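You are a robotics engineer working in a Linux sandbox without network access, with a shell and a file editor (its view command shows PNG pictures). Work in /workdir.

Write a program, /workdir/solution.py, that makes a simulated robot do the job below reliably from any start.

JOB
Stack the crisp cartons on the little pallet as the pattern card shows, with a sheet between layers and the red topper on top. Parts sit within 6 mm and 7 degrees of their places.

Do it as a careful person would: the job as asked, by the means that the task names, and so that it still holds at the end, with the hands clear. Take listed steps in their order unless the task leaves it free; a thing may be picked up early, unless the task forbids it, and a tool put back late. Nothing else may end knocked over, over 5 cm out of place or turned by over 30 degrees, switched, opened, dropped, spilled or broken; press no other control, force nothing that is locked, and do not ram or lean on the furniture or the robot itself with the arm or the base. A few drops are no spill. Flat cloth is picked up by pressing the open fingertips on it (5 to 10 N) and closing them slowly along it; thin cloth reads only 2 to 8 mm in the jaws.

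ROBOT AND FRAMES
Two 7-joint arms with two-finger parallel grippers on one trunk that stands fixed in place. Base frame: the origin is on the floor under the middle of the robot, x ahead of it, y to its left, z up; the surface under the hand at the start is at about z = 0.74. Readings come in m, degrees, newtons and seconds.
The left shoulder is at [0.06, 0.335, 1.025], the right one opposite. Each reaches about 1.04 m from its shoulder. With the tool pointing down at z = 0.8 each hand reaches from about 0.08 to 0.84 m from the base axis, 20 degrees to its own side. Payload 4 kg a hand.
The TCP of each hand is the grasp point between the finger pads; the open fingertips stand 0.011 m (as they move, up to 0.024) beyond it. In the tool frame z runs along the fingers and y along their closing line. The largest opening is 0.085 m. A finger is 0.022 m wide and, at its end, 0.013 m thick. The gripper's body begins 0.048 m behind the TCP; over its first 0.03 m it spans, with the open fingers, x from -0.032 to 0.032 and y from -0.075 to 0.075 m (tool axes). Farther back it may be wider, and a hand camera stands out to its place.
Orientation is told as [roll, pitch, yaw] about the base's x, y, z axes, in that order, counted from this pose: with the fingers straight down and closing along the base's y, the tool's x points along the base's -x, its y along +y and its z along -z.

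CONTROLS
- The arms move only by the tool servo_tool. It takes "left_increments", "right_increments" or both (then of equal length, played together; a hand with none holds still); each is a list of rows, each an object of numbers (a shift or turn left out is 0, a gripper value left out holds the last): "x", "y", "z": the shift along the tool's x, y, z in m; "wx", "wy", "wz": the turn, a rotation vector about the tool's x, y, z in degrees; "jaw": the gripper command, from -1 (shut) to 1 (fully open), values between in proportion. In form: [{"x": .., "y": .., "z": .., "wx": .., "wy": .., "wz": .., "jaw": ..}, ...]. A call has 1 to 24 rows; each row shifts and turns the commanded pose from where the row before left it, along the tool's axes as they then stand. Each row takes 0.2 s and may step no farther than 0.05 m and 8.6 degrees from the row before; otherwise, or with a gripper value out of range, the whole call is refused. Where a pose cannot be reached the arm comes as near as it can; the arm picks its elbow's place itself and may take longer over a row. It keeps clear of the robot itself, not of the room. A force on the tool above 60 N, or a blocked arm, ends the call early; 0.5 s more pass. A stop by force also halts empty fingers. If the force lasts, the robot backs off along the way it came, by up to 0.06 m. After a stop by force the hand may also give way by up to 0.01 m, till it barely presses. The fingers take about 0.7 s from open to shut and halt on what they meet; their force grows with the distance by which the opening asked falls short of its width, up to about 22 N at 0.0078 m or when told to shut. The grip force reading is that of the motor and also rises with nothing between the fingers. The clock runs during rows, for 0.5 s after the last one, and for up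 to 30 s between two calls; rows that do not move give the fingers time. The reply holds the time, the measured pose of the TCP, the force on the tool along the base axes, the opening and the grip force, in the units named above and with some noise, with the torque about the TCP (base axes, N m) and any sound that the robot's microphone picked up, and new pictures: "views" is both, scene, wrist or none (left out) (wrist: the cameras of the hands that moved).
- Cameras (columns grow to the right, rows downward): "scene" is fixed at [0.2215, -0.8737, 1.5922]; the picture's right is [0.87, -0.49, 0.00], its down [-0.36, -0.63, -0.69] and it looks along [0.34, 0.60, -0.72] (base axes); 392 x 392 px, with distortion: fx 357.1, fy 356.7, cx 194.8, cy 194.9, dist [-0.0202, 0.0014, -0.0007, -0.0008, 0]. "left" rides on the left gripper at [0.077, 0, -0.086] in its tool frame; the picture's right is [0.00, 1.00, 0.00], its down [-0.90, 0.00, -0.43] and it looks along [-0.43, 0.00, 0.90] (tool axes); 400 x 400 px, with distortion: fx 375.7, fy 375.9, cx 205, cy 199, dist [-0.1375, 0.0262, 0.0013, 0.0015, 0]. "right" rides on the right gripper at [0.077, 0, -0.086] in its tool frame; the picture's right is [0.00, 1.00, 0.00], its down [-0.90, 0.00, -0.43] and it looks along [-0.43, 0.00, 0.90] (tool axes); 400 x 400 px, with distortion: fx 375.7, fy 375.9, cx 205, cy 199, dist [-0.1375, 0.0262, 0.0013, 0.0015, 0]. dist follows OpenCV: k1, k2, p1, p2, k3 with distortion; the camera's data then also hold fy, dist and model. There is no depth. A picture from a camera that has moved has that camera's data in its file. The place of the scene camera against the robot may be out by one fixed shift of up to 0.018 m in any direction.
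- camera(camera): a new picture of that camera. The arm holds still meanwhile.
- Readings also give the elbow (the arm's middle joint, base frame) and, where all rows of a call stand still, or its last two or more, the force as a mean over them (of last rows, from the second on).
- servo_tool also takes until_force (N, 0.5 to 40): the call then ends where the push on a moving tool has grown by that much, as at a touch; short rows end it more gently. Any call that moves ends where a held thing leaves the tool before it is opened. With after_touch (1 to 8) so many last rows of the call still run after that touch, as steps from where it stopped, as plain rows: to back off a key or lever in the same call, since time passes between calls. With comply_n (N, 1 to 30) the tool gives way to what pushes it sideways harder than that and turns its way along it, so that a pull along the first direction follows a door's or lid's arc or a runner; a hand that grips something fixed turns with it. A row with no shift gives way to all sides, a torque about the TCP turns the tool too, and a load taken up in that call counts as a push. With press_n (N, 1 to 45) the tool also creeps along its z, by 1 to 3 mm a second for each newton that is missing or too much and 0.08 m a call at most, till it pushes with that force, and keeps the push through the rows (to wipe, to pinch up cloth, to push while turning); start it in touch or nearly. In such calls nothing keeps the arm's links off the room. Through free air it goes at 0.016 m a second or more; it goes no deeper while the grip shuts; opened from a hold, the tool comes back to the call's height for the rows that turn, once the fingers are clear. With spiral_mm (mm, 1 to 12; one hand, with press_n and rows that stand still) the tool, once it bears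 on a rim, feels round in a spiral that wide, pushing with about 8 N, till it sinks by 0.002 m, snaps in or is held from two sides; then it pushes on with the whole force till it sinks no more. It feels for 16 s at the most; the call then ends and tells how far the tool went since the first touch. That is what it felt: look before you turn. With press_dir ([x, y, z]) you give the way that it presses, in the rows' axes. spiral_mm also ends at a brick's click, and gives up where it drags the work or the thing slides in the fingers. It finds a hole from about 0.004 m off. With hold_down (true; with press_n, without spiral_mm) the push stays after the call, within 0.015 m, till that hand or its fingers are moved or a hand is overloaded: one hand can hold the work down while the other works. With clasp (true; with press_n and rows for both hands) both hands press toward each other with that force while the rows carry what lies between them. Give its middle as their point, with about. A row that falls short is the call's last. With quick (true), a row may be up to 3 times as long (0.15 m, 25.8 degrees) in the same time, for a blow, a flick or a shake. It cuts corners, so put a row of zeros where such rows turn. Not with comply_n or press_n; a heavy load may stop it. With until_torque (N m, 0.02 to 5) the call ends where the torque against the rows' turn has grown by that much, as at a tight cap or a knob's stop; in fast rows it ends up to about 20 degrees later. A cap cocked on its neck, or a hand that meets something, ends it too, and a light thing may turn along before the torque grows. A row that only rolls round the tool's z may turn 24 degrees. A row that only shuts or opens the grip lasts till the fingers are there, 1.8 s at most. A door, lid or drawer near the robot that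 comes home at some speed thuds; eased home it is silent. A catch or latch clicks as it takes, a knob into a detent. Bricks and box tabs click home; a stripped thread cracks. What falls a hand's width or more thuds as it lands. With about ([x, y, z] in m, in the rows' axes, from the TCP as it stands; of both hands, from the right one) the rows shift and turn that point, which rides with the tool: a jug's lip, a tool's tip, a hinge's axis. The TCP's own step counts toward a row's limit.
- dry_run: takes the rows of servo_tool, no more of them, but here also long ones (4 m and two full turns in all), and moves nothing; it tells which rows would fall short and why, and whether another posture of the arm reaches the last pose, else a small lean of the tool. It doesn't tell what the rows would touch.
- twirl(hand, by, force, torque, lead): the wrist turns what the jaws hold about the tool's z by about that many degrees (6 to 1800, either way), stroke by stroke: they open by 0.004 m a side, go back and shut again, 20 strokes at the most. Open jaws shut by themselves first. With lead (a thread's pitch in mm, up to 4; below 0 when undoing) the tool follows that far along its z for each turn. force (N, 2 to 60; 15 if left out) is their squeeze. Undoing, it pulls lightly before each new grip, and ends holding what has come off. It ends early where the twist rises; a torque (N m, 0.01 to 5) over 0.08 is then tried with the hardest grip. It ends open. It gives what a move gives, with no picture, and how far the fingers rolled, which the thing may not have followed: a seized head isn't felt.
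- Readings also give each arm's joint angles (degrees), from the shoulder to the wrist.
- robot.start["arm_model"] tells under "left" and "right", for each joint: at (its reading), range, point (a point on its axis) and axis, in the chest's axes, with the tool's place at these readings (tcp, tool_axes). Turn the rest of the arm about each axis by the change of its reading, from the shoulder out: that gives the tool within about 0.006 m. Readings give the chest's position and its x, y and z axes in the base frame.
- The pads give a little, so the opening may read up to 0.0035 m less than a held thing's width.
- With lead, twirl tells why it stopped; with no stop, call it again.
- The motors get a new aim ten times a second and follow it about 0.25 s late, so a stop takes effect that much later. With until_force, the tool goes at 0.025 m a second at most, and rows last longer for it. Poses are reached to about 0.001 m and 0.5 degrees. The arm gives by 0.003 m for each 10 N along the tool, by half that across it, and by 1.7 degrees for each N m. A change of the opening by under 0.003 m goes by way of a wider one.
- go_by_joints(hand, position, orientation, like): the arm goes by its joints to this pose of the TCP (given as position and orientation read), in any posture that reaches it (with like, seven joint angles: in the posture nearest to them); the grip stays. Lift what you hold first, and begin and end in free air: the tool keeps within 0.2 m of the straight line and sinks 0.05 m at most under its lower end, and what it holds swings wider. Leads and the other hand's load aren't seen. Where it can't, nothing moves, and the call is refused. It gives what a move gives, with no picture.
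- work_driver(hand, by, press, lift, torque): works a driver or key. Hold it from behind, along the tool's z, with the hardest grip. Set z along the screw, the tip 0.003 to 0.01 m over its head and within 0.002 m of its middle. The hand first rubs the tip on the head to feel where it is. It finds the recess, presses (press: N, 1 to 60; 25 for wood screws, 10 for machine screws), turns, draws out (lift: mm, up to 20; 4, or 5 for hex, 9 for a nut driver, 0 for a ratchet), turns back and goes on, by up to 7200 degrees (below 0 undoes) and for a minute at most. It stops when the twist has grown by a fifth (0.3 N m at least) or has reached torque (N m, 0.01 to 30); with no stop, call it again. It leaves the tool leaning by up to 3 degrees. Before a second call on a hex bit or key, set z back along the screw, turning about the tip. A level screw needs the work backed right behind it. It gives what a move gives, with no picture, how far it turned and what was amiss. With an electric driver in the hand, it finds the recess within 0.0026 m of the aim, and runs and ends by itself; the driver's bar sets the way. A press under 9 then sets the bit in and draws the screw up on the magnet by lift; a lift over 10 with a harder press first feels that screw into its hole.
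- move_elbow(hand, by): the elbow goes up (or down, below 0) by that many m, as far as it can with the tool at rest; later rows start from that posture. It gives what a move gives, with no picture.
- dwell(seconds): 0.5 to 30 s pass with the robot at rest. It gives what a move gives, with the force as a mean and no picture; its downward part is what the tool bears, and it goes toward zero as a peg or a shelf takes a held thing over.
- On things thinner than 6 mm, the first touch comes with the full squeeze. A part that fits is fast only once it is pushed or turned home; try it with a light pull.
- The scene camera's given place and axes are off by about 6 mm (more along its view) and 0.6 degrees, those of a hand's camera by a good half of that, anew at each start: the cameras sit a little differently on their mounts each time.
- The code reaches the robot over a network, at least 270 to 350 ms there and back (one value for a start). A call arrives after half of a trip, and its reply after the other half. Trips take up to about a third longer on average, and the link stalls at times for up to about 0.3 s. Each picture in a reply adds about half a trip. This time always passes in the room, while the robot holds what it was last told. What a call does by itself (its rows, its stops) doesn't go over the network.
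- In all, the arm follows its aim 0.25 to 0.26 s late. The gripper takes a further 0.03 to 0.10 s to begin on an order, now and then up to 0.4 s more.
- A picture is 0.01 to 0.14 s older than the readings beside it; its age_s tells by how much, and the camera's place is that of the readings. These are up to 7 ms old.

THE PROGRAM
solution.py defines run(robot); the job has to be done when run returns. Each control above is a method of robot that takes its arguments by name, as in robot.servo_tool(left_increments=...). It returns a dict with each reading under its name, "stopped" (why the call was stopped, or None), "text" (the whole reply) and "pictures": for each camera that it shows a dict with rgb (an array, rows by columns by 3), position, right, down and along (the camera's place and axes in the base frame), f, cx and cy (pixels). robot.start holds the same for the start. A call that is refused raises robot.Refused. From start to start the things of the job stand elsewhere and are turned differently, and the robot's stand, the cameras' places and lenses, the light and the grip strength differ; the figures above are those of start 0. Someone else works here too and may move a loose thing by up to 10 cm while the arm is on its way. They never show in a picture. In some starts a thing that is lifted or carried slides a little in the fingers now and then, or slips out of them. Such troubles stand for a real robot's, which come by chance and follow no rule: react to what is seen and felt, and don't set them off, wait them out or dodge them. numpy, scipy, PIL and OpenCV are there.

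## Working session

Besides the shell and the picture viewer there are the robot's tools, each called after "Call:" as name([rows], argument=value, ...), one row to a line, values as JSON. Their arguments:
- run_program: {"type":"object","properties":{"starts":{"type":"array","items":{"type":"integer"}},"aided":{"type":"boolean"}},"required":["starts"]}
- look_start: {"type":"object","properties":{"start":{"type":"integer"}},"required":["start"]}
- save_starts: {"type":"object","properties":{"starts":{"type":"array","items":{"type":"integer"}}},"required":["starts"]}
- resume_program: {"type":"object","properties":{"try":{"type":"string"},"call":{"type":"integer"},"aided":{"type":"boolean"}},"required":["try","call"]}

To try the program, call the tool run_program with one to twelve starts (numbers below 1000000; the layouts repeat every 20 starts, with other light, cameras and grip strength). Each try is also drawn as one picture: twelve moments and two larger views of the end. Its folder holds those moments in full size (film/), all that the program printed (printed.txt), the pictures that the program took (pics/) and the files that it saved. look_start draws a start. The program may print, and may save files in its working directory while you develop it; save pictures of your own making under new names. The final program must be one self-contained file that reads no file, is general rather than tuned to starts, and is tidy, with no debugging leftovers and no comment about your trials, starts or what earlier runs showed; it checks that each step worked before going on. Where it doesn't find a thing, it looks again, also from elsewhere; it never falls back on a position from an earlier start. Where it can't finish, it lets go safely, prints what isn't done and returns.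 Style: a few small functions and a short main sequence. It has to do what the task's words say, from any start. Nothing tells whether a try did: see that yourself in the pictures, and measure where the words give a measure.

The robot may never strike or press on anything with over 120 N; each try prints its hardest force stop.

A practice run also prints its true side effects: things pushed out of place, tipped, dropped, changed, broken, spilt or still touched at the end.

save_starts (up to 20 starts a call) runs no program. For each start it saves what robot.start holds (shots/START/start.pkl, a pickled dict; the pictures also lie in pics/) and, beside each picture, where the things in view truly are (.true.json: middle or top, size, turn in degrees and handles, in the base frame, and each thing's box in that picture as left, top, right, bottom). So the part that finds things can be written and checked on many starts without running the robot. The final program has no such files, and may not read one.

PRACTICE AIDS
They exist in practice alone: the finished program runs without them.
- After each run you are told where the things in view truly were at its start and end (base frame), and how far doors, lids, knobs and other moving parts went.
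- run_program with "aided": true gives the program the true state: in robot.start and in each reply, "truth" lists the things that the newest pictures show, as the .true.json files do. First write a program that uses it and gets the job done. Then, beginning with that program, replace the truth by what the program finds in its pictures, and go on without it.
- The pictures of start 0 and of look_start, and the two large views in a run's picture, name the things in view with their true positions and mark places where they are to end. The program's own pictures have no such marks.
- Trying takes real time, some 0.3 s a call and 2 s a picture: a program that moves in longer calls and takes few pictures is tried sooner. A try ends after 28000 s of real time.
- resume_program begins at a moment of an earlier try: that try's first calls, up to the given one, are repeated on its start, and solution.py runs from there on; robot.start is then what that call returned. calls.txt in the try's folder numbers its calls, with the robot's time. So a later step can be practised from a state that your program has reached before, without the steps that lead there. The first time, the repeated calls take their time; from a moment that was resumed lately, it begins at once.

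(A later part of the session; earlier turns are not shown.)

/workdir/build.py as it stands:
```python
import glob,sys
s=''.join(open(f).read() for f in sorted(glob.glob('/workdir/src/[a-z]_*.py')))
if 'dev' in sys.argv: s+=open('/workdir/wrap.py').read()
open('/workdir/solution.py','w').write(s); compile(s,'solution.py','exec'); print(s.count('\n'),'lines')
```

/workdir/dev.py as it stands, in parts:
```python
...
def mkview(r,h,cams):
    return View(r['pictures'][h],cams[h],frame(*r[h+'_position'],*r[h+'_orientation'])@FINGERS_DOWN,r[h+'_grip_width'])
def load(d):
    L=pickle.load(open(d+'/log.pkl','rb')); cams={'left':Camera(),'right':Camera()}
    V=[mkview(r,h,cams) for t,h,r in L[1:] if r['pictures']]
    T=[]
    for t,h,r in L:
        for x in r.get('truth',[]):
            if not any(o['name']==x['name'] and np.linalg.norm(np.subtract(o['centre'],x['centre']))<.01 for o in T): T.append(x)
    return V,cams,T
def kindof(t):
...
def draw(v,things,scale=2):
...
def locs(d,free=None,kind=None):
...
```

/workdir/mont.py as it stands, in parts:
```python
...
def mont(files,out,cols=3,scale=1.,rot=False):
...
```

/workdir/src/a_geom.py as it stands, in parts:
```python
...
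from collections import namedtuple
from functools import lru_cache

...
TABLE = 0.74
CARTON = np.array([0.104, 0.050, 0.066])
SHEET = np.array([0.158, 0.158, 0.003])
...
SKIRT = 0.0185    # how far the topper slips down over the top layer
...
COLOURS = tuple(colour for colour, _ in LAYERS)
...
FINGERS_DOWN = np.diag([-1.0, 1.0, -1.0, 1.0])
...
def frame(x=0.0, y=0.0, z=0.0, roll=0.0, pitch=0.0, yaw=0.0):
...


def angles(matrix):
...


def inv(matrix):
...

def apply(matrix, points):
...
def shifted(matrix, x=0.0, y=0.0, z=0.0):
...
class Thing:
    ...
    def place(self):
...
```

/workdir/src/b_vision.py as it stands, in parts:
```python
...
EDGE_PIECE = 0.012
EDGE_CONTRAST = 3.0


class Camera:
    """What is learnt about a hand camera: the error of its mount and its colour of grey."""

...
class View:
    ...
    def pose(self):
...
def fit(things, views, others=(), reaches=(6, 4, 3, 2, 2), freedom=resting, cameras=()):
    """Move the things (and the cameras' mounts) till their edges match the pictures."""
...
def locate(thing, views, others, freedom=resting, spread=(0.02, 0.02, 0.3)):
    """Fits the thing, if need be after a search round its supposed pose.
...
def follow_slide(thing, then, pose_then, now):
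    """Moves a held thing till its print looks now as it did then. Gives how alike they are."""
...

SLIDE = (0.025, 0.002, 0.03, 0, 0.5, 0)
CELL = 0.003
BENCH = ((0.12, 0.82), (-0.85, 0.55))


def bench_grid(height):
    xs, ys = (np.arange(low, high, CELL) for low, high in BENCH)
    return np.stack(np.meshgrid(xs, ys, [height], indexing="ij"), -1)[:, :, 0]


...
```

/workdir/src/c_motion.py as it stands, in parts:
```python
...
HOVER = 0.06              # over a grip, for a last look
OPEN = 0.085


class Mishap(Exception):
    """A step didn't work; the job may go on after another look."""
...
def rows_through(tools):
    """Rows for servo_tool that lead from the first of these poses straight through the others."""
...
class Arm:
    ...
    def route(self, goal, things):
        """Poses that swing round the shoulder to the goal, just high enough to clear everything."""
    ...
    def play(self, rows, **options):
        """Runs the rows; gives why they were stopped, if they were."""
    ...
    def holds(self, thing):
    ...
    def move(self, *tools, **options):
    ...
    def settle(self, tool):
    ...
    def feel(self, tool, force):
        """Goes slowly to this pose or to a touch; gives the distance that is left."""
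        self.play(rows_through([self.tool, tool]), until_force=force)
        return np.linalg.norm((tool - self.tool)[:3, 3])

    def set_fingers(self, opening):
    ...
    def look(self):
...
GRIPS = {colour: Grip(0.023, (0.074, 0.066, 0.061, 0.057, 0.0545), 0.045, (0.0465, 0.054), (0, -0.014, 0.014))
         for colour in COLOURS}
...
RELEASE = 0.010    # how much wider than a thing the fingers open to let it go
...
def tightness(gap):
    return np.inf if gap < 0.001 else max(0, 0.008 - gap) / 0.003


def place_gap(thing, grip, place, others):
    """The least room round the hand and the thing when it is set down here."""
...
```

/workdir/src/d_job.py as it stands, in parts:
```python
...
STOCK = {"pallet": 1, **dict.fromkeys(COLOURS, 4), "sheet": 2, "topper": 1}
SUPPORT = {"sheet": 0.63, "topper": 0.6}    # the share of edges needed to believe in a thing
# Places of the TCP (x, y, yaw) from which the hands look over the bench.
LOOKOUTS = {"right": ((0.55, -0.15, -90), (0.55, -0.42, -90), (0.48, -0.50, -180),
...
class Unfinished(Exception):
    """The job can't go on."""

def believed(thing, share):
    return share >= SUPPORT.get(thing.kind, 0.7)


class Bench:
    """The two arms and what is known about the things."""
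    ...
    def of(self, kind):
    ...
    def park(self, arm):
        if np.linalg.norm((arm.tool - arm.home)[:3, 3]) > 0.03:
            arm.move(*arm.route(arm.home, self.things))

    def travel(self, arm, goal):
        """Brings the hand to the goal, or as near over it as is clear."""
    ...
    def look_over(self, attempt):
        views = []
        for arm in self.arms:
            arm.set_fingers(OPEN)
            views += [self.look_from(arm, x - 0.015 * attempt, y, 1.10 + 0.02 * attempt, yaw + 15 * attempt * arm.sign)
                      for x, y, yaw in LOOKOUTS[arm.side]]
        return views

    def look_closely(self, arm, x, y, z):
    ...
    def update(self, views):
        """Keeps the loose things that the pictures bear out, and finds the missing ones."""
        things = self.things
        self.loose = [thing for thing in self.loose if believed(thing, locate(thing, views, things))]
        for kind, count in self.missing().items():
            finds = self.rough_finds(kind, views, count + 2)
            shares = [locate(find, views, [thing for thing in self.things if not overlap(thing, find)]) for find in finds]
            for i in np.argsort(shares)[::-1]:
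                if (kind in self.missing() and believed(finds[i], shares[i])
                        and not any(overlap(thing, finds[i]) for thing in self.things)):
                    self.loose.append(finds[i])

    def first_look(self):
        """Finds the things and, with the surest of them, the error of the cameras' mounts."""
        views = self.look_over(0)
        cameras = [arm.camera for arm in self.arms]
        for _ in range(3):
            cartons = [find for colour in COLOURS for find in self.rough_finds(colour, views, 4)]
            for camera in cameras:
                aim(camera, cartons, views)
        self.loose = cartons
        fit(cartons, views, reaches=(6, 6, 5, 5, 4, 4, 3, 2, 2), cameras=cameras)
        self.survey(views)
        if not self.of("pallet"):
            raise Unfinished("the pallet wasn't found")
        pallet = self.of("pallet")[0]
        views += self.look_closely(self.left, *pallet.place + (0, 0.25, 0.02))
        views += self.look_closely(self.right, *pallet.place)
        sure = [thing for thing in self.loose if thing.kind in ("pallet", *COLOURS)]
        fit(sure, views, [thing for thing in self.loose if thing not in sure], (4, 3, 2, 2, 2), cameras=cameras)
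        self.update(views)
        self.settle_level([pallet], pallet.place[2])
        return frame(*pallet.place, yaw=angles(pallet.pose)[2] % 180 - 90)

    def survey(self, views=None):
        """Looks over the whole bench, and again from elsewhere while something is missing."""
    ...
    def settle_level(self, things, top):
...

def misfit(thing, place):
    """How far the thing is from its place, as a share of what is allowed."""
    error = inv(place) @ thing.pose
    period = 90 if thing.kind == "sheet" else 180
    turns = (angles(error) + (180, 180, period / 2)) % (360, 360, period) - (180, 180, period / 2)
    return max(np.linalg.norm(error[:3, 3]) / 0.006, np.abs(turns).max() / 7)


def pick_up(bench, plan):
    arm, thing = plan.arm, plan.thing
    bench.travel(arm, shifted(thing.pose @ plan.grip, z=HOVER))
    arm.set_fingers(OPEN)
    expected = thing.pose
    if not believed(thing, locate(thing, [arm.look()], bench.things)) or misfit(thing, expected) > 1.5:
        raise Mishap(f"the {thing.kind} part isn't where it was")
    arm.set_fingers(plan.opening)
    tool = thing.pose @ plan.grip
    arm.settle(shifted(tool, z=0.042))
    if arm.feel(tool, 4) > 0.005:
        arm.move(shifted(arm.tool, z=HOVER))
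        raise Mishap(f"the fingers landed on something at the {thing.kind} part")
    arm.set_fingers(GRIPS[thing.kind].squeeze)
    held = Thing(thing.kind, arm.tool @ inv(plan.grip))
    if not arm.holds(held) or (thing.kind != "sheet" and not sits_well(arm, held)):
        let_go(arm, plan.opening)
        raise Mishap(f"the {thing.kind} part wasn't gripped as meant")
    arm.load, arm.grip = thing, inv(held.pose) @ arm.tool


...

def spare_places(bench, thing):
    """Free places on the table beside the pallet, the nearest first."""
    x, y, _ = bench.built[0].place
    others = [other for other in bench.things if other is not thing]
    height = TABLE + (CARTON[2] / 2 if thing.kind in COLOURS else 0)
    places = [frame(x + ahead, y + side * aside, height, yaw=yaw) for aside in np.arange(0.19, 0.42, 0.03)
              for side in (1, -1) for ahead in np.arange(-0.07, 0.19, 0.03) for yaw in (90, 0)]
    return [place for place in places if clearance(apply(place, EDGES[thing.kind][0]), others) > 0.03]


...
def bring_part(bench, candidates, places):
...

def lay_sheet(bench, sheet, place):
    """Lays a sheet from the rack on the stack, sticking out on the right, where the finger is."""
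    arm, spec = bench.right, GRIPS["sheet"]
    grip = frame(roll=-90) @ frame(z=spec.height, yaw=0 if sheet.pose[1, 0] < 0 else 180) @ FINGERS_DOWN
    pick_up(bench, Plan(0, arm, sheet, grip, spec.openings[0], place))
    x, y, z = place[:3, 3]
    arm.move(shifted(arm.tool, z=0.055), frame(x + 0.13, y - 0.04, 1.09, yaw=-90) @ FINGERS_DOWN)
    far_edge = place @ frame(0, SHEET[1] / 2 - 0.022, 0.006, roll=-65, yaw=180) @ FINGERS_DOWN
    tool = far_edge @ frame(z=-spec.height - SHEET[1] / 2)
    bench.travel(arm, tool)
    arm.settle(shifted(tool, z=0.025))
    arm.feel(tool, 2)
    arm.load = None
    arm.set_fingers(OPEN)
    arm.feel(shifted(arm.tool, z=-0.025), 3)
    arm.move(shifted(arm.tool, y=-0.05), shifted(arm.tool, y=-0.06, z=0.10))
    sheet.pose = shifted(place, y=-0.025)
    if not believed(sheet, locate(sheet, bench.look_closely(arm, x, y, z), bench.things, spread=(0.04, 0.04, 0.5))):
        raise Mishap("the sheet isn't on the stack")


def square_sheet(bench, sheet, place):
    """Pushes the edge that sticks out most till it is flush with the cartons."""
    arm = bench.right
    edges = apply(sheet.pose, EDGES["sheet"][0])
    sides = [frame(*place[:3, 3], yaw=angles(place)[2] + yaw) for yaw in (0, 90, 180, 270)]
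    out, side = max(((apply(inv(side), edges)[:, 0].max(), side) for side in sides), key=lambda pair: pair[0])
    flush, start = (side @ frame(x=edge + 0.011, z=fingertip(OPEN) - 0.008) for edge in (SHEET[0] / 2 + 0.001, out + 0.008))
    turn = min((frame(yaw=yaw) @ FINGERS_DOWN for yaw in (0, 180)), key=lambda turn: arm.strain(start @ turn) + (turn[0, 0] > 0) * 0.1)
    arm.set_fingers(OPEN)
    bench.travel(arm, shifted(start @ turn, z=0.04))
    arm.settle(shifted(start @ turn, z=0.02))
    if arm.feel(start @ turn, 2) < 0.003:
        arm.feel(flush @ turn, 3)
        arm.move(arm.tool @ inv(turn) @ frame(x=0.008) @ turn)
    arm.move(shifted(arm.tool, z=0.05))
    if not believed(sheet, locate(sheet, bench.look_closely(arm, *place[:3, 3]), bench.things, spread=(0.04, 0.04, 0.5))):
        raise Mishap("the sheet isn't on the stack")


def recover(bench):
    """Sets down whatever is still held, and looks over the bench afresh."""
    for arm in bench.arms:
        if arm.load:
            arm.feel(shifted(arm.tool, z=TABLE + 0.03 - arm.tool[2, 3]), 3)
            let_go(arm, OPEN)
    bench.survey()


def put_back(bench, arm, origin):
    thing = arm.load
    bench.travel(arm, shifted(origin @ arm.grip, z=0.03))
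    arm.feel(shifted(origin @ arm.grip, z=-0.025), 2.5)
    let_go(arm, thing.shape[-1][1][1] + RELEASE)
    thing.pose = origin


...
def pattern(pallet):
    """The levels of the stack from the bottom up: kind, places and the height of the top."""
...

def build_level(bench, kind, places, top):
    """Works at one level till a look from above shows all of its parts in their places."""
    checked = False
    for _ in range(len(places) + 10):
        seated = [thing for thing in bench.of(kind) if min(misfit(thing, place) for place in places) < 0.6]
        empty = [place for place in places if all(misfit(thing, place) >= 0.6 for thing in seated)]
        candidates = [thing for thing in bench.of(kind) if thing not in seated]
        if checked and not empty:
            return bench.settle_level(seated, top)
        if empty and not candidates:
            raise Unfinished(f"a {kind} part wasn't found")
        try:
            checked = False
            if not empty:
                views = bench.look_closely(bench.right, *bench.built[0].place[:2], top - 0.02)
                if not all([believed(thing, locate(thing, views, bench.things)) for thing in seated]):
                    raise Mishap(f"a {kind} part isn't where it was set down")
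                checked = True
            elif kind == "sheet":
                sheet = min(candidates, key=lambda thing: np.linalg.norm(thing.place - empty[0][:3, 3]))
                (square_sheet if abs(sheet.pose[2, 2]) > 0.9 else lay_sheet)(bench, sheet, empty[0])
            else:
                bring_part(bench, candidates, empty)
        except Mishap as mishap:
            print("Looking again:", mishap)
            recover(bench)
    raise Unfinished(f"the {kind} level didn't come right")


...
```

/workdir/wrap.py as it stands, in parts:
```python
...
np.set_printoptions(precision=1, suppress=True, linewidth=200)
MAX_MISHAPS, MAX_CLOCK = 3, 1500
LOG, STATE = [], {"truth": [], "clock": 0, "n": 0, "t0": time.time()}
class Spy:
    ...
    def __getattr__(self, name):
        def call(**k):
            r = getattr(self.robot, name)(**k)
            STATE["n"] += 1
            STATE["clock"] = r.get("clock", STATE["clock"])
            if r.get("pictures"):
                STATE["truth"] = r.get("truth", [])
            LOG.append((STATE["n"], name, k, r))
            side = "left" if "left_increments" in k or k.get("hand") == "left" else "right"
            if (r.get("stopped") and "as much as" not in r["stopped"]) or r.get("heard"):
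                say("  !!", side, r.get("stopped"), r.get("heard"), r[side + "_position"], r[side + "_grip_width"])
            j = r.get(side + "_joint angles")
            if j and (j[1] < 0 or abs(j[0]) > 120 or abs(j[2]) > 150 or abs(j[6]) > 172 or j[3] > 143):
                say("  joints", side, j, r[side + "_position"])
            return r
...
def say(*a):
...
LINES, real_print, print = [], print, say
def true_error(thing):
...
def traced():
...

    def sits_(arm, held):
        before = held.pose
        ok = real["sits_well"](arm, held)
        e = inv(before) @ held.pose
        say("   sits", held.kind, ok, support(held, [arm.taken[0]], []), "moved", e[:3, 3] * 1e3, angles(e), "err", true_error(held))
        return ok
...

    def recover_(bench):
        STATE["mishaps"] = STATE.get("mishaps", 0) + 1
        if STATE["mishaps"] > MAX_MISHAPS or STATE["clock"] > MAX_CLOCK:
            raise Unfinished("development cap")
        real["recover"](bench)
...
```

```bash
cd /workdir && cp -r src src_011 && python3 - <<'EOF'
import re
def sub(f,a,b,n=1):
    s=open(f).read(); assert s.count(a)>=1,(f,a); open(f,'w').write(s.replace(a,b) if n==0 else s.replace(a,b,n))
A,B,C,D=['src/'+x for x in('a_geom.py','b_vision.py','c_motion.py','d_job.py')]
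sub(A,"CARTON = np.array([0.104, 0.050, 0.066])","CARTON = np.array([0.1036, 0.0494, 0.066])")
sub(B,"""SLIDE = (0.025, 0.002, 0.03, 0, 0.5, 0)
CELL = 0.003
BENCH = ((0.12, 0.82), (-0.85, 0.55))


""","")
sub(B,"EDGE_CONTRAST = 3.0\n","""EDGE_CONTRAST = 3.0
SLIDE = (0.025, 0.002, 0.03, 0, 0.5, 0)    # how far a held thing is followed (m and radians)
BENCH = ((0.12, 0.82), (-0.85, 0.55))      # the part of the table that is searched
CELL = 0.003
""")
sub(C,"OPEN = 0.085\n","OPEN = 0.085\nPOSTURE = (-40, 19, -5, 77, 2, 84, 66)    # the joints of a parked arm\n")
sub(C,'''        """Goes slowly to this pose or to a touch; gives the distance that is left."""
        self.play(rows_through([self.tool, tool]), until_force=force)
        return np.linalg.norm((tool - self.tool)[:3, 3])
''','''        """Goes slowly to this pose or to a touch; gives the distance that a touch has left."""
        for legs in range(int(np.linalg.norm((tool - self.tool)[:3, 3]) / 0.04) + 1, 0, -1):
            goal = shifted(tool, *(self.tool - tool)[:3, 3] * (legs - 1) / legs)
            if self.play(rows_through([self.tool, goal]), until_force=force):
                return np.linalg.norm((tool - self.tool)[:3, 3])
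        return 0

    def unwind(self):
        """Goes home by the joints, high over the bench, if the arm is in an unusual posture."""
        if np.abs(np.subtract(self.reading[f"{self.side}_joint angles"], POSTURE)).max() > 60:
            self.move(shifted(self.tool, z=max(0, 1.12 - self.tool[2, 3])))
            with suppress(self.robot.Refused):
                self.reading = self.robot.go_by_joints(
                    hand=self.side, position=(self.home[:3, 3] + (0, 0, 0.04)).tolist(),
                    orientation=angles(self.home @ FINGERS_DOWN).tolist(), like=list(POSTURE))
''')
sub(A,"from functools import","from contextlib import suppress\nfrom functools import")
sub(C,"return np.inf if gap < 0.001 else","return np.inf if gap < 0.0013 else")
sub(D,'''        if np.linalg.norm((arm.tool - arm.home)[:3, 3]) > 0.03:
            arm.move(*arm.route(arm.home, self.things))
''','''        if np.linalg.norm((arm.tool - arm.home)[:3, 3]) > 0.05:
            arm.move(*arm.route(arm.home, self.things))
            arm.unwind()
''')
sub(D,'''        views = self.look_over(0)
        cameras =''','''        for arm in self.arms:
            arm.unwind()
        views = self.look_over(0)
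        cameras =''')
sub(D,'''SUPPORT = {"sheet": 0.63, "topper": 0.6}    # the share of edges needed to believe in a thing
''','''# The share of its edges that the pictures must bear out, for a new find and for a known thing.
FOUND = {"sheet": 0.63, "topper": 0.6, "pallet": 0.7, **dict.fromkeys(COLOURS, 0.7)}
STILL_THERE = 0.58
''')
sub(D,'''def believed(thing, share):
    return share >= SUPPORT.get(thing.kind, 0.7)


''','')
sub(D,"if believed(thing, locate(thing, views, things))]","if locate(thing, views, things) > STILL_THERE]")
sub(D,"believed(finds[i], shares[i])","shares[i] > FOUND[kind]")
s=open(D).read()
a=s.index("def pick_up"); b=s.index("def spare_places")
s=s[:a]+'''def centred(grip, meant):
    """The grip as the fingers make it: they leave only shifts and a turn in their own plane."""
    error = inv(meant) @ grip
    return meant @ frame(x=error[0, 3], z=error[2, 3], pitch=angles(error)[1])


def pick_up(bench, plan):
    arm, thing = plan.arm, plan.thing
    bench.travel(arm, shifted(thing.pose @ plan.grip, z=HOVER))
    arm.set_fingers(OPEN)
    expected = thing.pose
    if locate(thing, [arm.look()], bench.things) < STILL_THERE or misfit(thing, expected) > 1.5:
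        raise Mishap(f"the {thing.kind} part isn't where it was")
    arm.set_fingers(plan.opening)
    tool = thing.pose @ plan.grip
    arm.settle(shifted(tool, z=0.038))
    if arm.feel(tool, 4) > 0.005:
        arm.move(shifted(arm.tool, z=HOVER))
        raise Mishap(f"the fingers landed on something at the {thing.kind} part")
    arm.set_fingers(GRIPS[thing.kind].squeeze)
    arm.grip = centred(inv(thing.pose) @ arm.tool, plan.grip)
    arm.taken = arm.look(), arm.tool @ inv(arm.grip)
    if not arm.holds(thing) or not sits_well(thing, *arm.taken, bench.things):
        let_go(arm, plan.opening)
        raise Mishap(f"the {thing.kind} part wasn't gripped as meant")
    arm.load = thing


def sits_well(thing, view, pose, things):
    """Whether the picture shows the thing in the fingers about where it should be."""
    if thing.kind == "sheet":
        return True
    seen, others = Thing(thing.kind, pose), [other for other in things if other is not thing]
    share = locate(seen, [view], others, gripped, (0.04, 0.002, 0.006, 0.03))
    return share > 0.35 and abs((inv(pose) @ seen.pose)[0, 3]) < 0.007


def check_grip(arm):
    """Sees how the load sits in the fingers now; it may have slid."""
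    view, thing = arm.look(), arm.load
    seen = Thing(thing.kind, thing.pose)
    if follow_slide(seen, *arm.taken, view) < 0.85:
        raise Mishap(f"the {thing.kind} part has slid far in the fingers")
    arm.grip = centred(inv(seen.pose) @ arm.tool, arm.grip)
    thing.pose = arm.tool @ inv(arm.grip)


def let_go(arm, opening):
    arm.load = None
    arm.set_fingers(opening)
    arm.move(shifted(arm.tool, z=HOVER + 0.01))


def lower(arm, place, rim):
    """Lowers the load till it stands; where it meets a rim, tries a little to each side."""
    for x, y in ((0, 0), (1, 1), (-1, -1), (1, -1), (-1, 1)):
        goal = shifted(place, 0.002 * x, 0.002 * y)
        check_grip(arm)
        arm.settle(shifted(goal @ arm.grip, z=rim + 0.006))
        if arm.feel(shifted(goal @ arm.grip, z=-0.025), 2.5) < 0.031:
            return
        arm.move(shifted(goal @ arm.grip, z=rim + 0.012))
    raise Mishap(f"the {arm.load.kind} part doesn't go down into its place")


def put_down(bench, arm, place):
    thing, rim = arm.load, SKIRT * (arm.load.kind == "topper")
    others = [other for other in bench.things if other is not thing]
    bench.travel(arm, shifted(place @ arm.grip, z=rim + 0.03))
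    check_grip(arm)
    if place_gap(thing, arm.grip, place, others) < 0:
        raise Mishap(f"the {thing.kind} part has slid too far to be set down here")
    arm.settle(shifted(place @ arm.grip, z=thing.place[2] - place[2, 3]))
    if arm.feel(shifted(place @ arm.grip, z=rim + 0.012), 3) > 0.005:
        raise Mishap(f"the {thing.kind} part landed on something")
    lower(arm, place, rim)
    let_go(arm, thing.shape[-1][1][1] + RELEASE)
    thing.pose = place
    arm.set_fingers(OPEN)
    if locate(thing, [arm.look()], others) < STILL_THERE:
        raise Mishap(f"the {thing.kind} part isn't where it was set down")


'''+s[b:]
s=s.replace("if not believed(sheet, locate(sheet, bench.look_closely(arm, x, y, z), bench.things, spread=(0.04, 0.04, 0.5))):\n        raise Mishap(\"the sheet isn't on the stack\")","find_on_stack(bench, sheet, place)")
s=s.replace("if not believed(sheet, locate(sheet, bench.look_closely(arm, *place[:3, 3]), bench.things, spread=(0.04, 0.04, 0.5))):\n        raise Mishap(\"the sheet isn't on the stack\")","find_on_stack(bench, sheet, place)")
s=s.replace("def lay_sheet(",'''def find_on_stack(bench, sheet, place):
    views = bench.look_closely(bench.right, *place[:3, 3])
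    if locate(sheet, views, bench.things, spread=(0.04, 0.04, 0.5)) < FOUND["sheet"]:
        raise Mishap("the sheet isn't on the stack")


def lay_sheet(''')
a=s.index("def recover"); b=s.index("def put_back")
s=s[:a]+'''def set_down(arm):
    """Lowers whatever the hand still holds onto what is under it, and lets go."""
    if arm.load:
        arm.feel(shifted(arm.tool, z=TABLE + 0.03 - arm.tool[2, 3]), 3)
        let_go(arm, OPEN)


def recover(bench):
    for arm in bench.arms:
        set_down(arm)
    bench.survey()


'''+s[b:]
a=s.index("def build_level")
s=s[:a]+'''def seated_at(bench, kind, places):
    return [thing for thing in bench.of(kind) if min(misfit(thing, place) for place in places) < SEATED]


def next_step(bench, kind, places, top):
    """Brings one part of this level. Gives True once a look from above shows all in their places."""
    seated = seated_at(bench, kind, places)
    empty = [place for place in places if all(misfit(thing, place) >= SEATED for thing in seated)]
    candidates = [thing for thing in bench.of(kind) if thing not in seated]
    if not empty:
        views = bench.look_closely(bench.right, *bench.built[0].place[:2], top - 0.02)
        if min(locate(thing, views, bench.things) for thing in seated) < STILL_THERE:
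            raise Mishap(f"a {kind} part isn't where it was set down")
        return seated_at(bench, kind, places) == seated
    if not candidates:
        raise Mishap(f"a {kind} part wasn't found")
    if kind == "sheet":
        sheet = min(candidates, key=lambda thing: np.linalg.norm(thing.place - empty[0][:3, 3]))
        (square_sheet if abs(sheet.pose[2, 2]) > 0.9 else lay_sheet)(bench, sheet, empty[0])
    else:
        bring_part(bench, candidates, empty)
    return False


def build_level(bench, kind, places, top):
    mishap = None
    for _ in range(len(places) + 10):
        try:
            if mishap:
                print("Looking again:", mishap)
                recover(bench)
            mishap = None
            if next_step(bench, kind, places, top):
                return bench.settle_level(seated_at(bench, kind, places), top)
        except Mishap as trouble:
            mishap = trouble
    raise Unfinished(f"the {kind} level and all above it; {mishap or 'it stays out of place'}")


def run(robot):
    bench = Bench(robot)
    try:
        for level in pattern(bench.first_look()):
            build_level(bench, *level)
        print("The stack is complete.")
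    except (Unfinished, Mishap, robot.Refused) as reason:
        print("Not done:", reason)
    for arm in bench.arms:
        with suppress(Mishap, robot.Refused):
            set_down(arm)
            bench.park(arm)
'''
s=s.replace("def misfit(thing, place):","SEATED = 0.6    # the misfit up to which a part counts as in its place\n\n\ndef misfit(thing, place):")
open(D,'w').write(s)
EOF
cat > t18.py <<'EOF'
# follow_slide on the topper, offline
from dev import *
np.set_printoptions(precision=1,suppress=True,linewidth=200)
ims=[]
for d in sorted(glob.glob('runs/01[01]*')):
    L=pickle.load(open(d+'/log.pkl','rb')); pics={n:r for n,name,k,r in L if r and r.get('pictures')}
    for n,k,V in locs(d,'resting','topper'):
        if len(V)!=1: continue
        h=V[0].side; seq=[]
        for m in sorted(x for x in pics if x>n):
            if h not in pics[m]['pictures'] or pics[m][h+'_grip_width']>.02: break
            seq.append(mkview(pics[m],h,{h:V[0].camera})); seq[-1].reply=pics[m]
        if len(seq)<2: continue
        grip=inv(k['after'])@seq[0].tool
        for v in seq[1:]:
            th=Thing('topper',v.tool@inv(grip)); b=th.pose
            al=follow_slide(th,seq[0],k['after'],v); e=inv(b)@th.pose
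            t=[t for t in v.reply['truth'] if kindof(t)=='topper'][0]
            print(d,n,round(al,2),e[:3,3]*1e3,angles(e),'err',(apply(th.pose,(0,0,.0355))-t['centre'])*1e3,'prior err',(apply(b,(0,0,.0355))-t['centre'])*1e3,t['tilt'])
        ims+= [seq[0].lens['rgb'][...,::-1].copy(),seq[1].lens['rgb'][...,::-1].copy()]
mont(ims[:8],'v/m.png',4,0.9)
EOF
python3 t18.py
```

```text
runs/010_start0 402 0.72 [-18.9   0.9 -25. ] [ 0.  42.4  0. ] err [ -1.2  -4.7 -34.5] prior err [-1.9 -0.2 -0.2] 1
runs/010_start0 402 0.71 [-21.9   0.8 -22.1] [-0.  43.2 -0. ] err [ -0.1  -2.  -31.6] prior err [-0.9 -0.3  0.1] 1
runs/010_start210 412 0.8 [ 6.9  0.1 -5.9] [-0.   0.4  0. ] err [ 0.4 -7.  -5.7] prior err [0.2 0.  0.3] 1
runs/010_start210 412 0.78 [ 6.9  0.6 -9.8] [-0.   3.5 -0. ] err [ 0.4 -8.4 -9.9] prior err [-0.3  0.3  0.3] 2
runs/010_start3 450 0.88 [ 8.2 -0.5 -2.6] [ 0.  -4.2 -0. ] err [-0.1  6.1 -3.3] prior err [-0.6  0.5 -0.4] 2
runs/010_start3 450 0.89 [ 4.8 -0.3 -1.7] [-0.  -2.4  0. ] err [-0.1  3.8 -1.8] prior err [-0.4  0.4 -0. ] 1
runs/011_start205 467 0.68 [ -0.1  -1.6 -12.4] [ 0. 16.  0.] err [ -2.5  -8.4 -14. ] prior err [-0.8  1.3 -0.3] 1
runs/011_start205 467 0.73 [ 11.6  -2.4 -13. ] [-0.   1.7 -0. ] err [ -3.2 -11.6 -13.5] prior err [-0.8  1.  -0.4] 0
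runs/011_start221 418 0.67 [-6.8 -0.8  1.4] [ 0.   0.4 -0. ] err [-0.5  5.8  7. ] prior err [ 0.3 -0.7  5.6] 0
runs/011_start221 418 0.64 [-7.5 -0.5 -3.4] [-0.   3.3 -0. ] err [-0.7  5.6  1.4] prior err [-0.1  0.2  4.9] 1
runs/011_start286 383 0.87 [ 9.1 -0.5 -3.4] [-0. -5.  0.] err [ 0.4  6.1 -3.3] prior err [-0.1  0.1  0.4] 2
runs/011_start286 383 0.87 [ 8.5 -0.6 -3.7] [-0.  -4.5  0. ] err [ 0.2  5.8 -3.8] prior err [-0.4  0.2  0.2] 2
runs/011_start286 428 0.93 [ 6.2 -0.5 -4.2] [ 0. -2. -0.] err [ 1.9  4.9 -4.1] prior err [1.4 0.1 0.2] 2
runs/011_start286 428 0.93 [ 6.2 -0.3 -4.4] [ 0.  -1.6 -0. ] err [ 1.8  4.9 -4.5] prior err [ 1.5 -0.1  0.1] 2
runs/011_start286 482 0.87 [ 4.2 -0.3 -2. ] [-0.  -2.1  0. ] err [ 0.2  3.7 -2.4] prior err [-0.1  0.8 -0.3] 1
runs/011_start286 482 0.88 [ 8.4 -0.4 -4.9] [ 0.  -3.3  0. ] err [ 0.2  7.5 -5.3] prior err [-0.3  1.3 -0.1] 2
runs/011_start286 531 0.91 [ 3.7 -0.2 -1.9] [ 0.  -1.7 -0. ] err [ 0.5  2.4 -2.3] prior err [ 0.3 -0.2 -0.4] 1
runs/011_start286 531 0.9 [ 4.1 -0.4 -1.9] [ 0.  -1.4 -0. ] err [-0.1  3.7 -2.1] prior err [-0.5  0.5  0. ] 2
runs/011_start307 416 0.71 [-16.7  -0.   -6. ] [-0.  17.3  0. ] err [-0.7 -6.5 -7.2] prior err [-0.8 -0.4  0.4] 0
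runs/011_start307 416 0.69 [ -6.6  -0.6 -11.1] [ 0.  12.6 -0. ] err [ -0.6   1.1 -12.2] prior err [-1.2 -0.1 -0.2] 0
runs/011_start329 524 0.72 [12.2 -0.4 -8.1] [  0.  -19.9  -0. ] err [  1.2   0.2 -10. ] prior err [0.8 0.  0.2] 0
runs/011_start329 524 0.72 [ 11.6  -0.1 -12.9] [ -0.  -22.8   0. ] err [  0.7  -1.9 -16. ] prior err [ 0.5 -0.1 -0.3] 1
runs/011_start394 470 0.91 [ 6.2 -0.5 -1.5] [-0.  -2.5 -0. ] err [-0.4  4.  -2. ] prior err [-1.  -0.7 -0.5] 0
runs/011_start394 470 0.92 [ 4.  -0.3 -0.1] [ 0.  -2.4  0. ] err [-0.6  3.  -0.7] prior err [-0.9  0.5 -0.5] 0
runs/011_start416 500 0.91 [16.4  0.5  7.1] [ -0.  -12.7   0. ] err [ 0.6 -6.6  5.7] prior err [ 0.   1.9 -0.6] 1
runs/011_start416 500 0.88 [6.5 1.1 2.7] [ 0.  -3.7 -0. ] err [ 0.9 -2.9  2.3] prior err [-0.2  1.4 -0.4] 1
```

View /workdir/v/m.png

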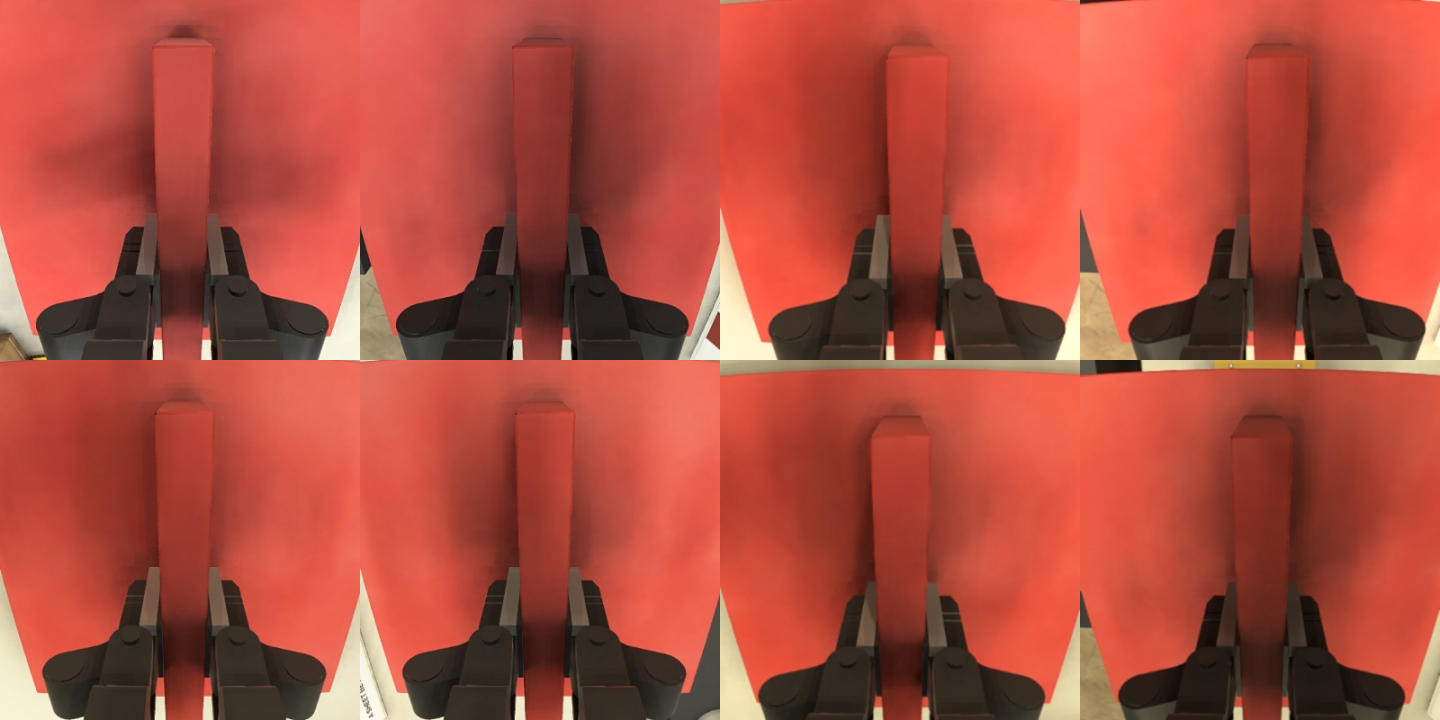

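```bash
cd /workdir && cat > t18.py <<'EOF'
from dev import *
np.set_printoptions(precision=1,suppress=True,linewidth=200)
ims=[]
for d in sorted(glob.glob('runs/01[01]*')):
    L=pickle.load(open(d+'/log.pkl','rb')); pics={n:r for n,name,k,r in L if r and r.get('pictures')}
    for n,k,V in locs(d,'resting','topper'):
        if len(V)!=1: continue
        h=V[0].side; seq=[]
        for m in sorted(x for x in pics if x>n):
            if h not in pics[m]['pictures'] or pics[m][h+'_grip_width']>.02: break
            seq.append(mkview(pics[m],h,{h:V[0].camera})); seq[-1].reply=pics[m]
        if len(seq)<2: continue
        meant=frame(z=.062)@FINGERS_DOWN
        g=inv(k['after'])@seq[0].tool
        if g[0,0]>0: meant=frame(z=.062,yaw=180)@FINGERS_DOWN
        grip=centred(g,meant)
        a=Thing('topper',seq[0].tool@inv(grip)); s0=locate(a,[seq[0]],[],gripped,(0.04,0.002,0.006,0.03))
        ga=inv(a.pose)@seq[0].tool
        e=grip@inv(ga); print(d,'bias',round(s0,2),e[:3,3]*1e3,angles(e))
        ims.append(draw(seq[0],[a],1))
        for v in seq[1:]:
            th=Thing('topper',v.tool@inv(ga)); b=v.tool@inv(grip)
            al=locate(th,[v],[],gripped,(0.02,0.001,0.025,0.3))
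            p=th.pose@ga@inv(grip)
            e=inv(b)@p
            t=[t for t in v.reply['truth'] if kindof(t)=='topper'][0]
            print('   ',n,round(al,2),e[:3,3]*1e3,angles(e),'err',(apply(p,(0,0,.0355))-t['centre'])*1e3,'prior err',(apply(b,(0,0,.0355))-t['centre'])*1e3,t['tilt'])
        ims.append(draw(v,[th],1))
mont(ims[:8],'v/m.png',4,0.9)
EOF
python3 t18.py
```

```text
runs/010_start0 bias 1.0 [-0.6 -0.9 -0.1] [-0. -1.  0.]
    402 1.0 [-1.8  1.   0.5] [-0.   0.5 -0. ] err [0.5 1.2 0.4] prior err [-0.4 -0.2 -0.2] 1
    402 1.0 [0.1 0.9 0.5] [-0.   0.3 -0. ] err [ 1.4 -0.6  0.7] prior err [ 0.5 -0.3  0.1] 1
runs/010_start210 bias 1.0 [ 0.8 -0.  -0.1] [ 0.  -0.8  0. ]
    412 1.0 [0.2 0.5 0.5] [ 0.  -0.9  0. ] err [0.9 0.4 0.8] prior err [0.5 0.  0.3] 1
    412 1.0 [-1.2  0.7  0.7] [-0.   0.2  0. ] err [0.7 1.3 1. ] prior err [-0.1  0.3  0.3] 2
runs/010_start3 bias 1.0 [1.1 0.9 0.2] [-0.  -0.9 -0. ]
    450 0.92 [ 0.7 -0.2  0. ] [-0.  -0.5  0. ] err [-0.3  1.  -0.4] prior err [-0.4  0.5 -0.4] 2
    450 1.0 [-1.5 -0.  -0.6] [ 0.  -0.7 -0. ] err [-0.2 -1.5 -0.6] prior err [-0.2  0.5 -0. ] 1
runs/011_start205 bias 0.97 [0.4 1.  0.4] [-0.   0.4 -0. ]
    467 0.94 [ 1.2 -1.4  0.7] [-0.  -0.4  0. ] err [-1.7  0.4  0.5] prior err [-0.3  1.3 -0.3] 1
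    467 0.94 [ 1.1 -1.3  0.7] [-0.   0.1  0. ] err [-1.7 -0.1  0.3] prior err [-0.4  1.  -0.4] 0
runs/011_start221 bias 0.86 [0.5 0.5 1.6] [-0.   1.5  0. ]
    418 0.95 [-1.5 -0.6 -5.9] [ 0. -1.  0.] err [-0.6  1.4 -0.3] prior err [-0.1 -0.7  5.6] 0
    418 0.95 [-1.5 -0.4 -6. ] [ 0. -1. -0.] err [-0.9  2.2 -1.1] prior err [-0.4  0.2  4.9] 1
runs/011_start286 bias 1.0 [2.7 1.  0.4] [-0.  -1.7 -0. ]
    383 1.0 [-0.   0.1 -0.4] [-0.  -0.2  0. ] err [-0.2 -0.   0. ] prior err [-0.2  0.1  0.4] 2
    383 1.0 [-0.7 -0.  -0.2] [ 0.   0.3 -0. ] err [-0.4 -0.3  0. ] prior err [-0.5  0.2  0.2] 2
runs/011_start286 bias 1.0 [3.2 1.  0.7] [-0.  -2.2 -0. ]
    428 1.0 [-0.1 -0.1 -0.2] [ 0.  -0.1  0. ] err [ 0. -0. -0.] prior err [-0.1  0.1  0.2] 2
    428 1.0 [ 0.1  0.1 -0.3] [-0.  -0.1  0. ] err [-0.  -0.1 -0.1] prior err [ 0.1 -0.1  0.1] 2
runs/011_start286 bias 1.0 [2.3 1.1 0.3] [ 0.  -1.9  0. ]
    482 1.0 [ 0.1  0.  -0.1] [ 0.  -0.1 -0. ] err [-0.1  0.8 -0.4] prior err [-0.1  0.8 -0.3] 1
    482 1.0 [ 0.4  0.1 -0.4] [-0.  -0.3  0. ] err [-0.4  1.5 -0.5] prior err [-0.3  1.3 -0.1] 2
runs/011_start286 bias 1.0 [2.8 0.9 0.5] [-0.  -1.9 -0. ]
    531 0.92 [ 0.7  0.1 -0.4] [ 0.  -0.4 -0. ] err [ 0.1  0.2 -0.8] prior err [ 0.2 -0.2 -0.4] 1
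    531 0.92 [ 1.1 -0.1  0. ] [-0.  -0.5  0. ] err [-0.5  1.4  0. ] prior err [-0.5  0.5  0. ] 2
runs/011_start307 bias 0.94 [-0.3  0.4  0.8] [ 0.   0.3 -0. ]
    416 0.91 [ 0.   0.3 -0. ] [-0.  -0.1 -0. ] err [-0.1 -0.4  0.4] prior err [ 0.1 -0.4  0.4] 0
    416 0.94 [0.2 0.  0.1] [ 0.  -0.1  0. ] err [-0.3  0.  -0.1] prior err [-0.3 -0.1 -0.2] 0
runs/011_start329 bias 1.0 [-0.3 -0.9  0.6] [-0.  -0.2 -0. ]
    524 0.91 [-1.2 -0.4 -0.8] [0.  0.8 0. ] err [ 0.2 -0.7 -0.6] prior err [-0.2  0.   0.2] 0
    524 0.9 [-0.6 -0.2 -0.1] [ 0.   0.5 -0. ] err [-0.4 -0.4 -0.4] prior err [-0.5 -0.1 -0.3] 1
runs/011_start394 bias 1.0 [ 1.   1.4 -0. ] [ 0.  -0.2  0. ]
    470 1.0 [ 0.3 -0.3  0.1] [ 0.  -0.1 -0. ] err [ 0.3 -0.4 -0.4] prior err [-0.  -0.7 -0.5] 0
    470 1.0 [-0.2 -0.1  0.1] [ 0.  -0.1 -0. ] err [ 0.1  0.3 -0.4] prior err [ 0.1  0.5 -0.5] 0
runs/011_start416 bias 0.96 [-0.3 -0.7 -1.7] [-0.   0.7 -0. ]
    500 1.0 [2.5 0.8 1.5] [-0.  -0.2  0. ] err [ 0.9 -0.5  0.9] prior err [ 0.1  1.9 -0.6] 1
    500 1.0 [2.7 1.2 1.5] [ 0.  -0.2 -0. ] err [ 1.1 -1.3  1.1] prior err [-0.1  1.4 -0.4] 1
```

```bash
cd /workdir && cat > ed.py <<'EOF'
def sub(f,a,b,n=1):
    s=open(f).read(); assert s.count(a)>=1,(f,a); open(f,'w').write(s.replace(a,b) if n==0 else s.replace(a,b,n))
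def between(f,a,b,new):
    s=open(f).read(); i=s.index(a); j=s.index(b,i) if b else len(s); open(f,'w').write(s[:i]+new+s[j:])
A,B,C,D=['/workdir/src/'+x for x in('a_geom.py','b_vision.py','c_motion.py','d_job.py')]
W='/workdir/wrap.py'
EOF
python3 - <<'EOF'
from ed import *
sub(B,"def bench_grid(",'''def follow_edges(thing, then, pose_then, now):
    """Moves a held thing without print as its edges have moved. Gives how well they fit now."""
    first = Thing(thing.kind, pose_then)
    fit([first], [then], [], (4, 3, 2, 2), gripped)
    bias = inv(pose_then) @ first.pose
    thing.pose = thing.pose @ bias
    share = locate(thing, [now], [], gripped, (0.02, 0.001, 0.025, 0.3))
    thing.pose = thing.pose @ inv(bias)
    return share


def bench_grid(''')
sub(D,'''    if follow_slide(seen, *arm.taken, view) < 0.85:
''','''    follow, least = (follow_slide, 0.85) if thing.kind in COLOURS else (follow_edges, 0.6)
    if follow(seen, *arm.taken, view) < least:
''')
between(W,"    def sits_(","    def recover_(",'''    def sits_(thing, view, pose, things):
        ok = real["sits_well"](thing, view, pose, things)
        say("   sits", thing.kind, ok, "err", true_error(Thing(thing.kind, pose)))
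        return ok
    g["sits_well"] = sits_

''')
sub(W,"MAX_MISHAPS, MAX_CLOCK = 3, 1500","MAX_MISHAPS, MAX_CLOCK = 5, 2200")
sub(W,'''            if j and (j[1] < 0''','''            if name == "go_by_joints":
                say("  by joints", side, j)
            if j and STATE["n"] > STATE.get("warned", -99) + 20 and (j[1] < 0''')
sub(W,'''                say("  joints", side, j, r[side + "_position"])''','''                STATE["warned"] = STATE["n"]
                say("  joints", side, j, r[side + "_position"])''')
EOF
python3 build.py dev
```

```text
1258 lines
```

Call:
run_program(starts=[242,286], aided=true)

```text
start 242: the program ran to its end; ended at 1069 s after 471 calls; force stops 0; side effects: none; picture: runs/012_start242/film.png
truly, at the start (base frame, m): orange crisp carton middle [0.387, 0.147, 0.773], turned -86.0 degrees; orange crisp carton middle [0.464, -0.266, 0.773], turned -99.0 degrees; orange crisp carton middle [0.558, 0.263, 0.773], turned -91.0 degrees; orange crisp carton middle [0.688, 0.111, 0.773], turned -99.0 degrees; tier sheet middle [0.615, -0.08, 0.825], turned -90.0 degrees; green crisp carton middle [0.382, 0.296, 0.773], turned -96.0 degrees; green crisp carton middle [0.597, 0.115, 0.773], turned -109.0 degrees; green crisp carton middle [0.37, -0.414, 0.773], turned -89.0 degrees; green crisp carton middle [0.664, 0.269, 0.773], turned -63.0 degrees; tier sheet middle [0.675, -0.04, 0.825], turned -90.0 degrees; blue crisp carton middle [0.473, 0.124, 0.773], turned -81.0 degrees; blue crisp carton middle [0.371, -0.253, 0.773], turned -88.0 degrees; blue crisp carton middle [0.464, 0.335, 0.773], turned -103.0 degrees; blue crisp carton middle [0.475, -0.419, 0.773], turned -80.0 degrees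; display topper middle [0.642, -0.31, 0.775], turned -62.0 degrees; display pallet middle [0.47, -0.06, 0.756], turned -90.0 degrees
truly, at the end (base frame, m): orange crisp carton middle [0.444, -0.006, 0.805], turned 0.0 degrees; orange crisp carton middle [0.498, -0.115, 0.805], turned -179.0 degrees; orange crisp carton middle [0.525, -0.033, 0.805], turned -90.0 degrees; orange crisp carton middle [0.416, -0.088, 0.805], turned 90.0 degrees; tier sheet middle [0.47, -0.062, 0.839], turned -179.0 degrees; green crisp carton middle [0.499, -0.006, 0.874], turned 1.0 degrees; green crisp carton middle [0.444, -0.115, 0.874], turned 0.0 degrees; green crisp carton middle [0.525, -0.087, 0.874], turned 90.0 degrees; green crisp carton middle [0.416, -0.032, 0.874], turned -90.0 degrees; tier sheet middle [0.471, -0.06, 0.908], turned -180.0 degrees; blue crisp carton middle [0.524, -0.033, 0.943], turned -90.0 degrees; blue crisp carton middle [0.415, -0.089, 0.943], turned -89.0 degrees; blue crisp carton middle [0.442, -0.006, 0.943], turned 0.0 degrees; display topper middle [0.468, -0.061, 0.993], turned 90.0 degrees
[470 1063s] The stack is complete.
[471 1069s] end, real 1360

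start 286: the program ran to its end; ended at 1080 s after 490 calls; force stops 0; side effects: none; picture: runs/012_start286/film.png
truly, at the start (base frame, m): orange crisp carton middle [0.321, -0.008, 0.773], turned -87.0 degrees; orange crisp carton middle [0.436, -0.401, 0.773], turned -92.0 degrees; orange crisp carton middle [0.517, 0.167, 0.773], turned -89.0 degrees; orange crisp carton middle [0.618, -0.002, 0.773], turned -91.0 degrees; tier sheet middle [0.565, -0.23, 0.825], turned -90.0 degrees; green crisp carton middle [0.356, 0.138, 0.773], turned -91.0 degrees; green crisp carton middle [0.54, -0.022, 0.773], turned -78.0 degrees; green crisp carton middle [0.33, -0.53, 0.773], turned -77.0 degrees; green crisp carton middle [0.632, 0.145, 0.773], turned -75.0 degrees; tier sheet middle [0.625, -0.19, 0.825], turned -90.0 degrees; blue crisp carton middle [0.448, -0.032, 0.773], turned -97.0 degrees; blue crisp carton middle [0.325, -0.386, 0.773], turned -51.0 degrees; blue crisp carton middle [0.448, 0.137, 0.773], turned -89.0 degrees; blue crisp carton middle [0.422, -0.55, 0.773], turned -82.0 degrees; display topper middle [0.579, -0.516, 0.775], turned -89.0 degrees; display pallet middle [0.42, -0.21, 0.756], turned -90.0 degrees
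truly, at the end (base frame, m): orange crisp carton middle [0.365, -0.237, 0.805], turned 91.0 degrees; orange crisp carton middle [0.393, -0.155, 0.805], turned 0.0 degrees; orange crisp carton middle [0.448, -0.264, 0.805], turned -180.0 degrees; tier sheet middle [0.42, -0.21, 0.839], turned 179.0 degrees; green crisp carton middle [0.448, -0.154, 0.874], turned 180.0 degrees; green crisp carton middle [0.474, -0.236, 0.874], turned -90.0 degrees; green crisp carton middle [0.394, -0.265, 0.874], turned 0.0 degrees; green crisp carton middle [0.365, -0.183, 0.874], turned -90.0 degrees; tier sheet middle [0.418, -0.21, 0.908], turned 180.0 degrees; blue crisp carton middle [0.394, -0.155, 0.943], turned 180.0 degrees; blue crisp carton middle [0.447, -0.264, 0.943], turned 0.0 degrees; blue crisp carton middle [0.474, -0.181, 0.943], turned -90.0 degrees; blue crisp carton middle [0.365, -0.235, 0.943], turned 90.0 degrees; display topper middle [0.419, -0.208, 0.993], turned -90.0 degrees; blue taster pack middle [0.42, 0.83, 0.756], turned 1.0 degrees
[149 356s]   !! right stopped in row 6 (right hand): the held thing left the tool; the commanded pose is now the measured one None [0.5518, -0.2463, 1
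[149 356s] Looking again: the sheet part left the fingers
[489 1076s] The stack is complete.
[490 1080s] end, real 1376
```

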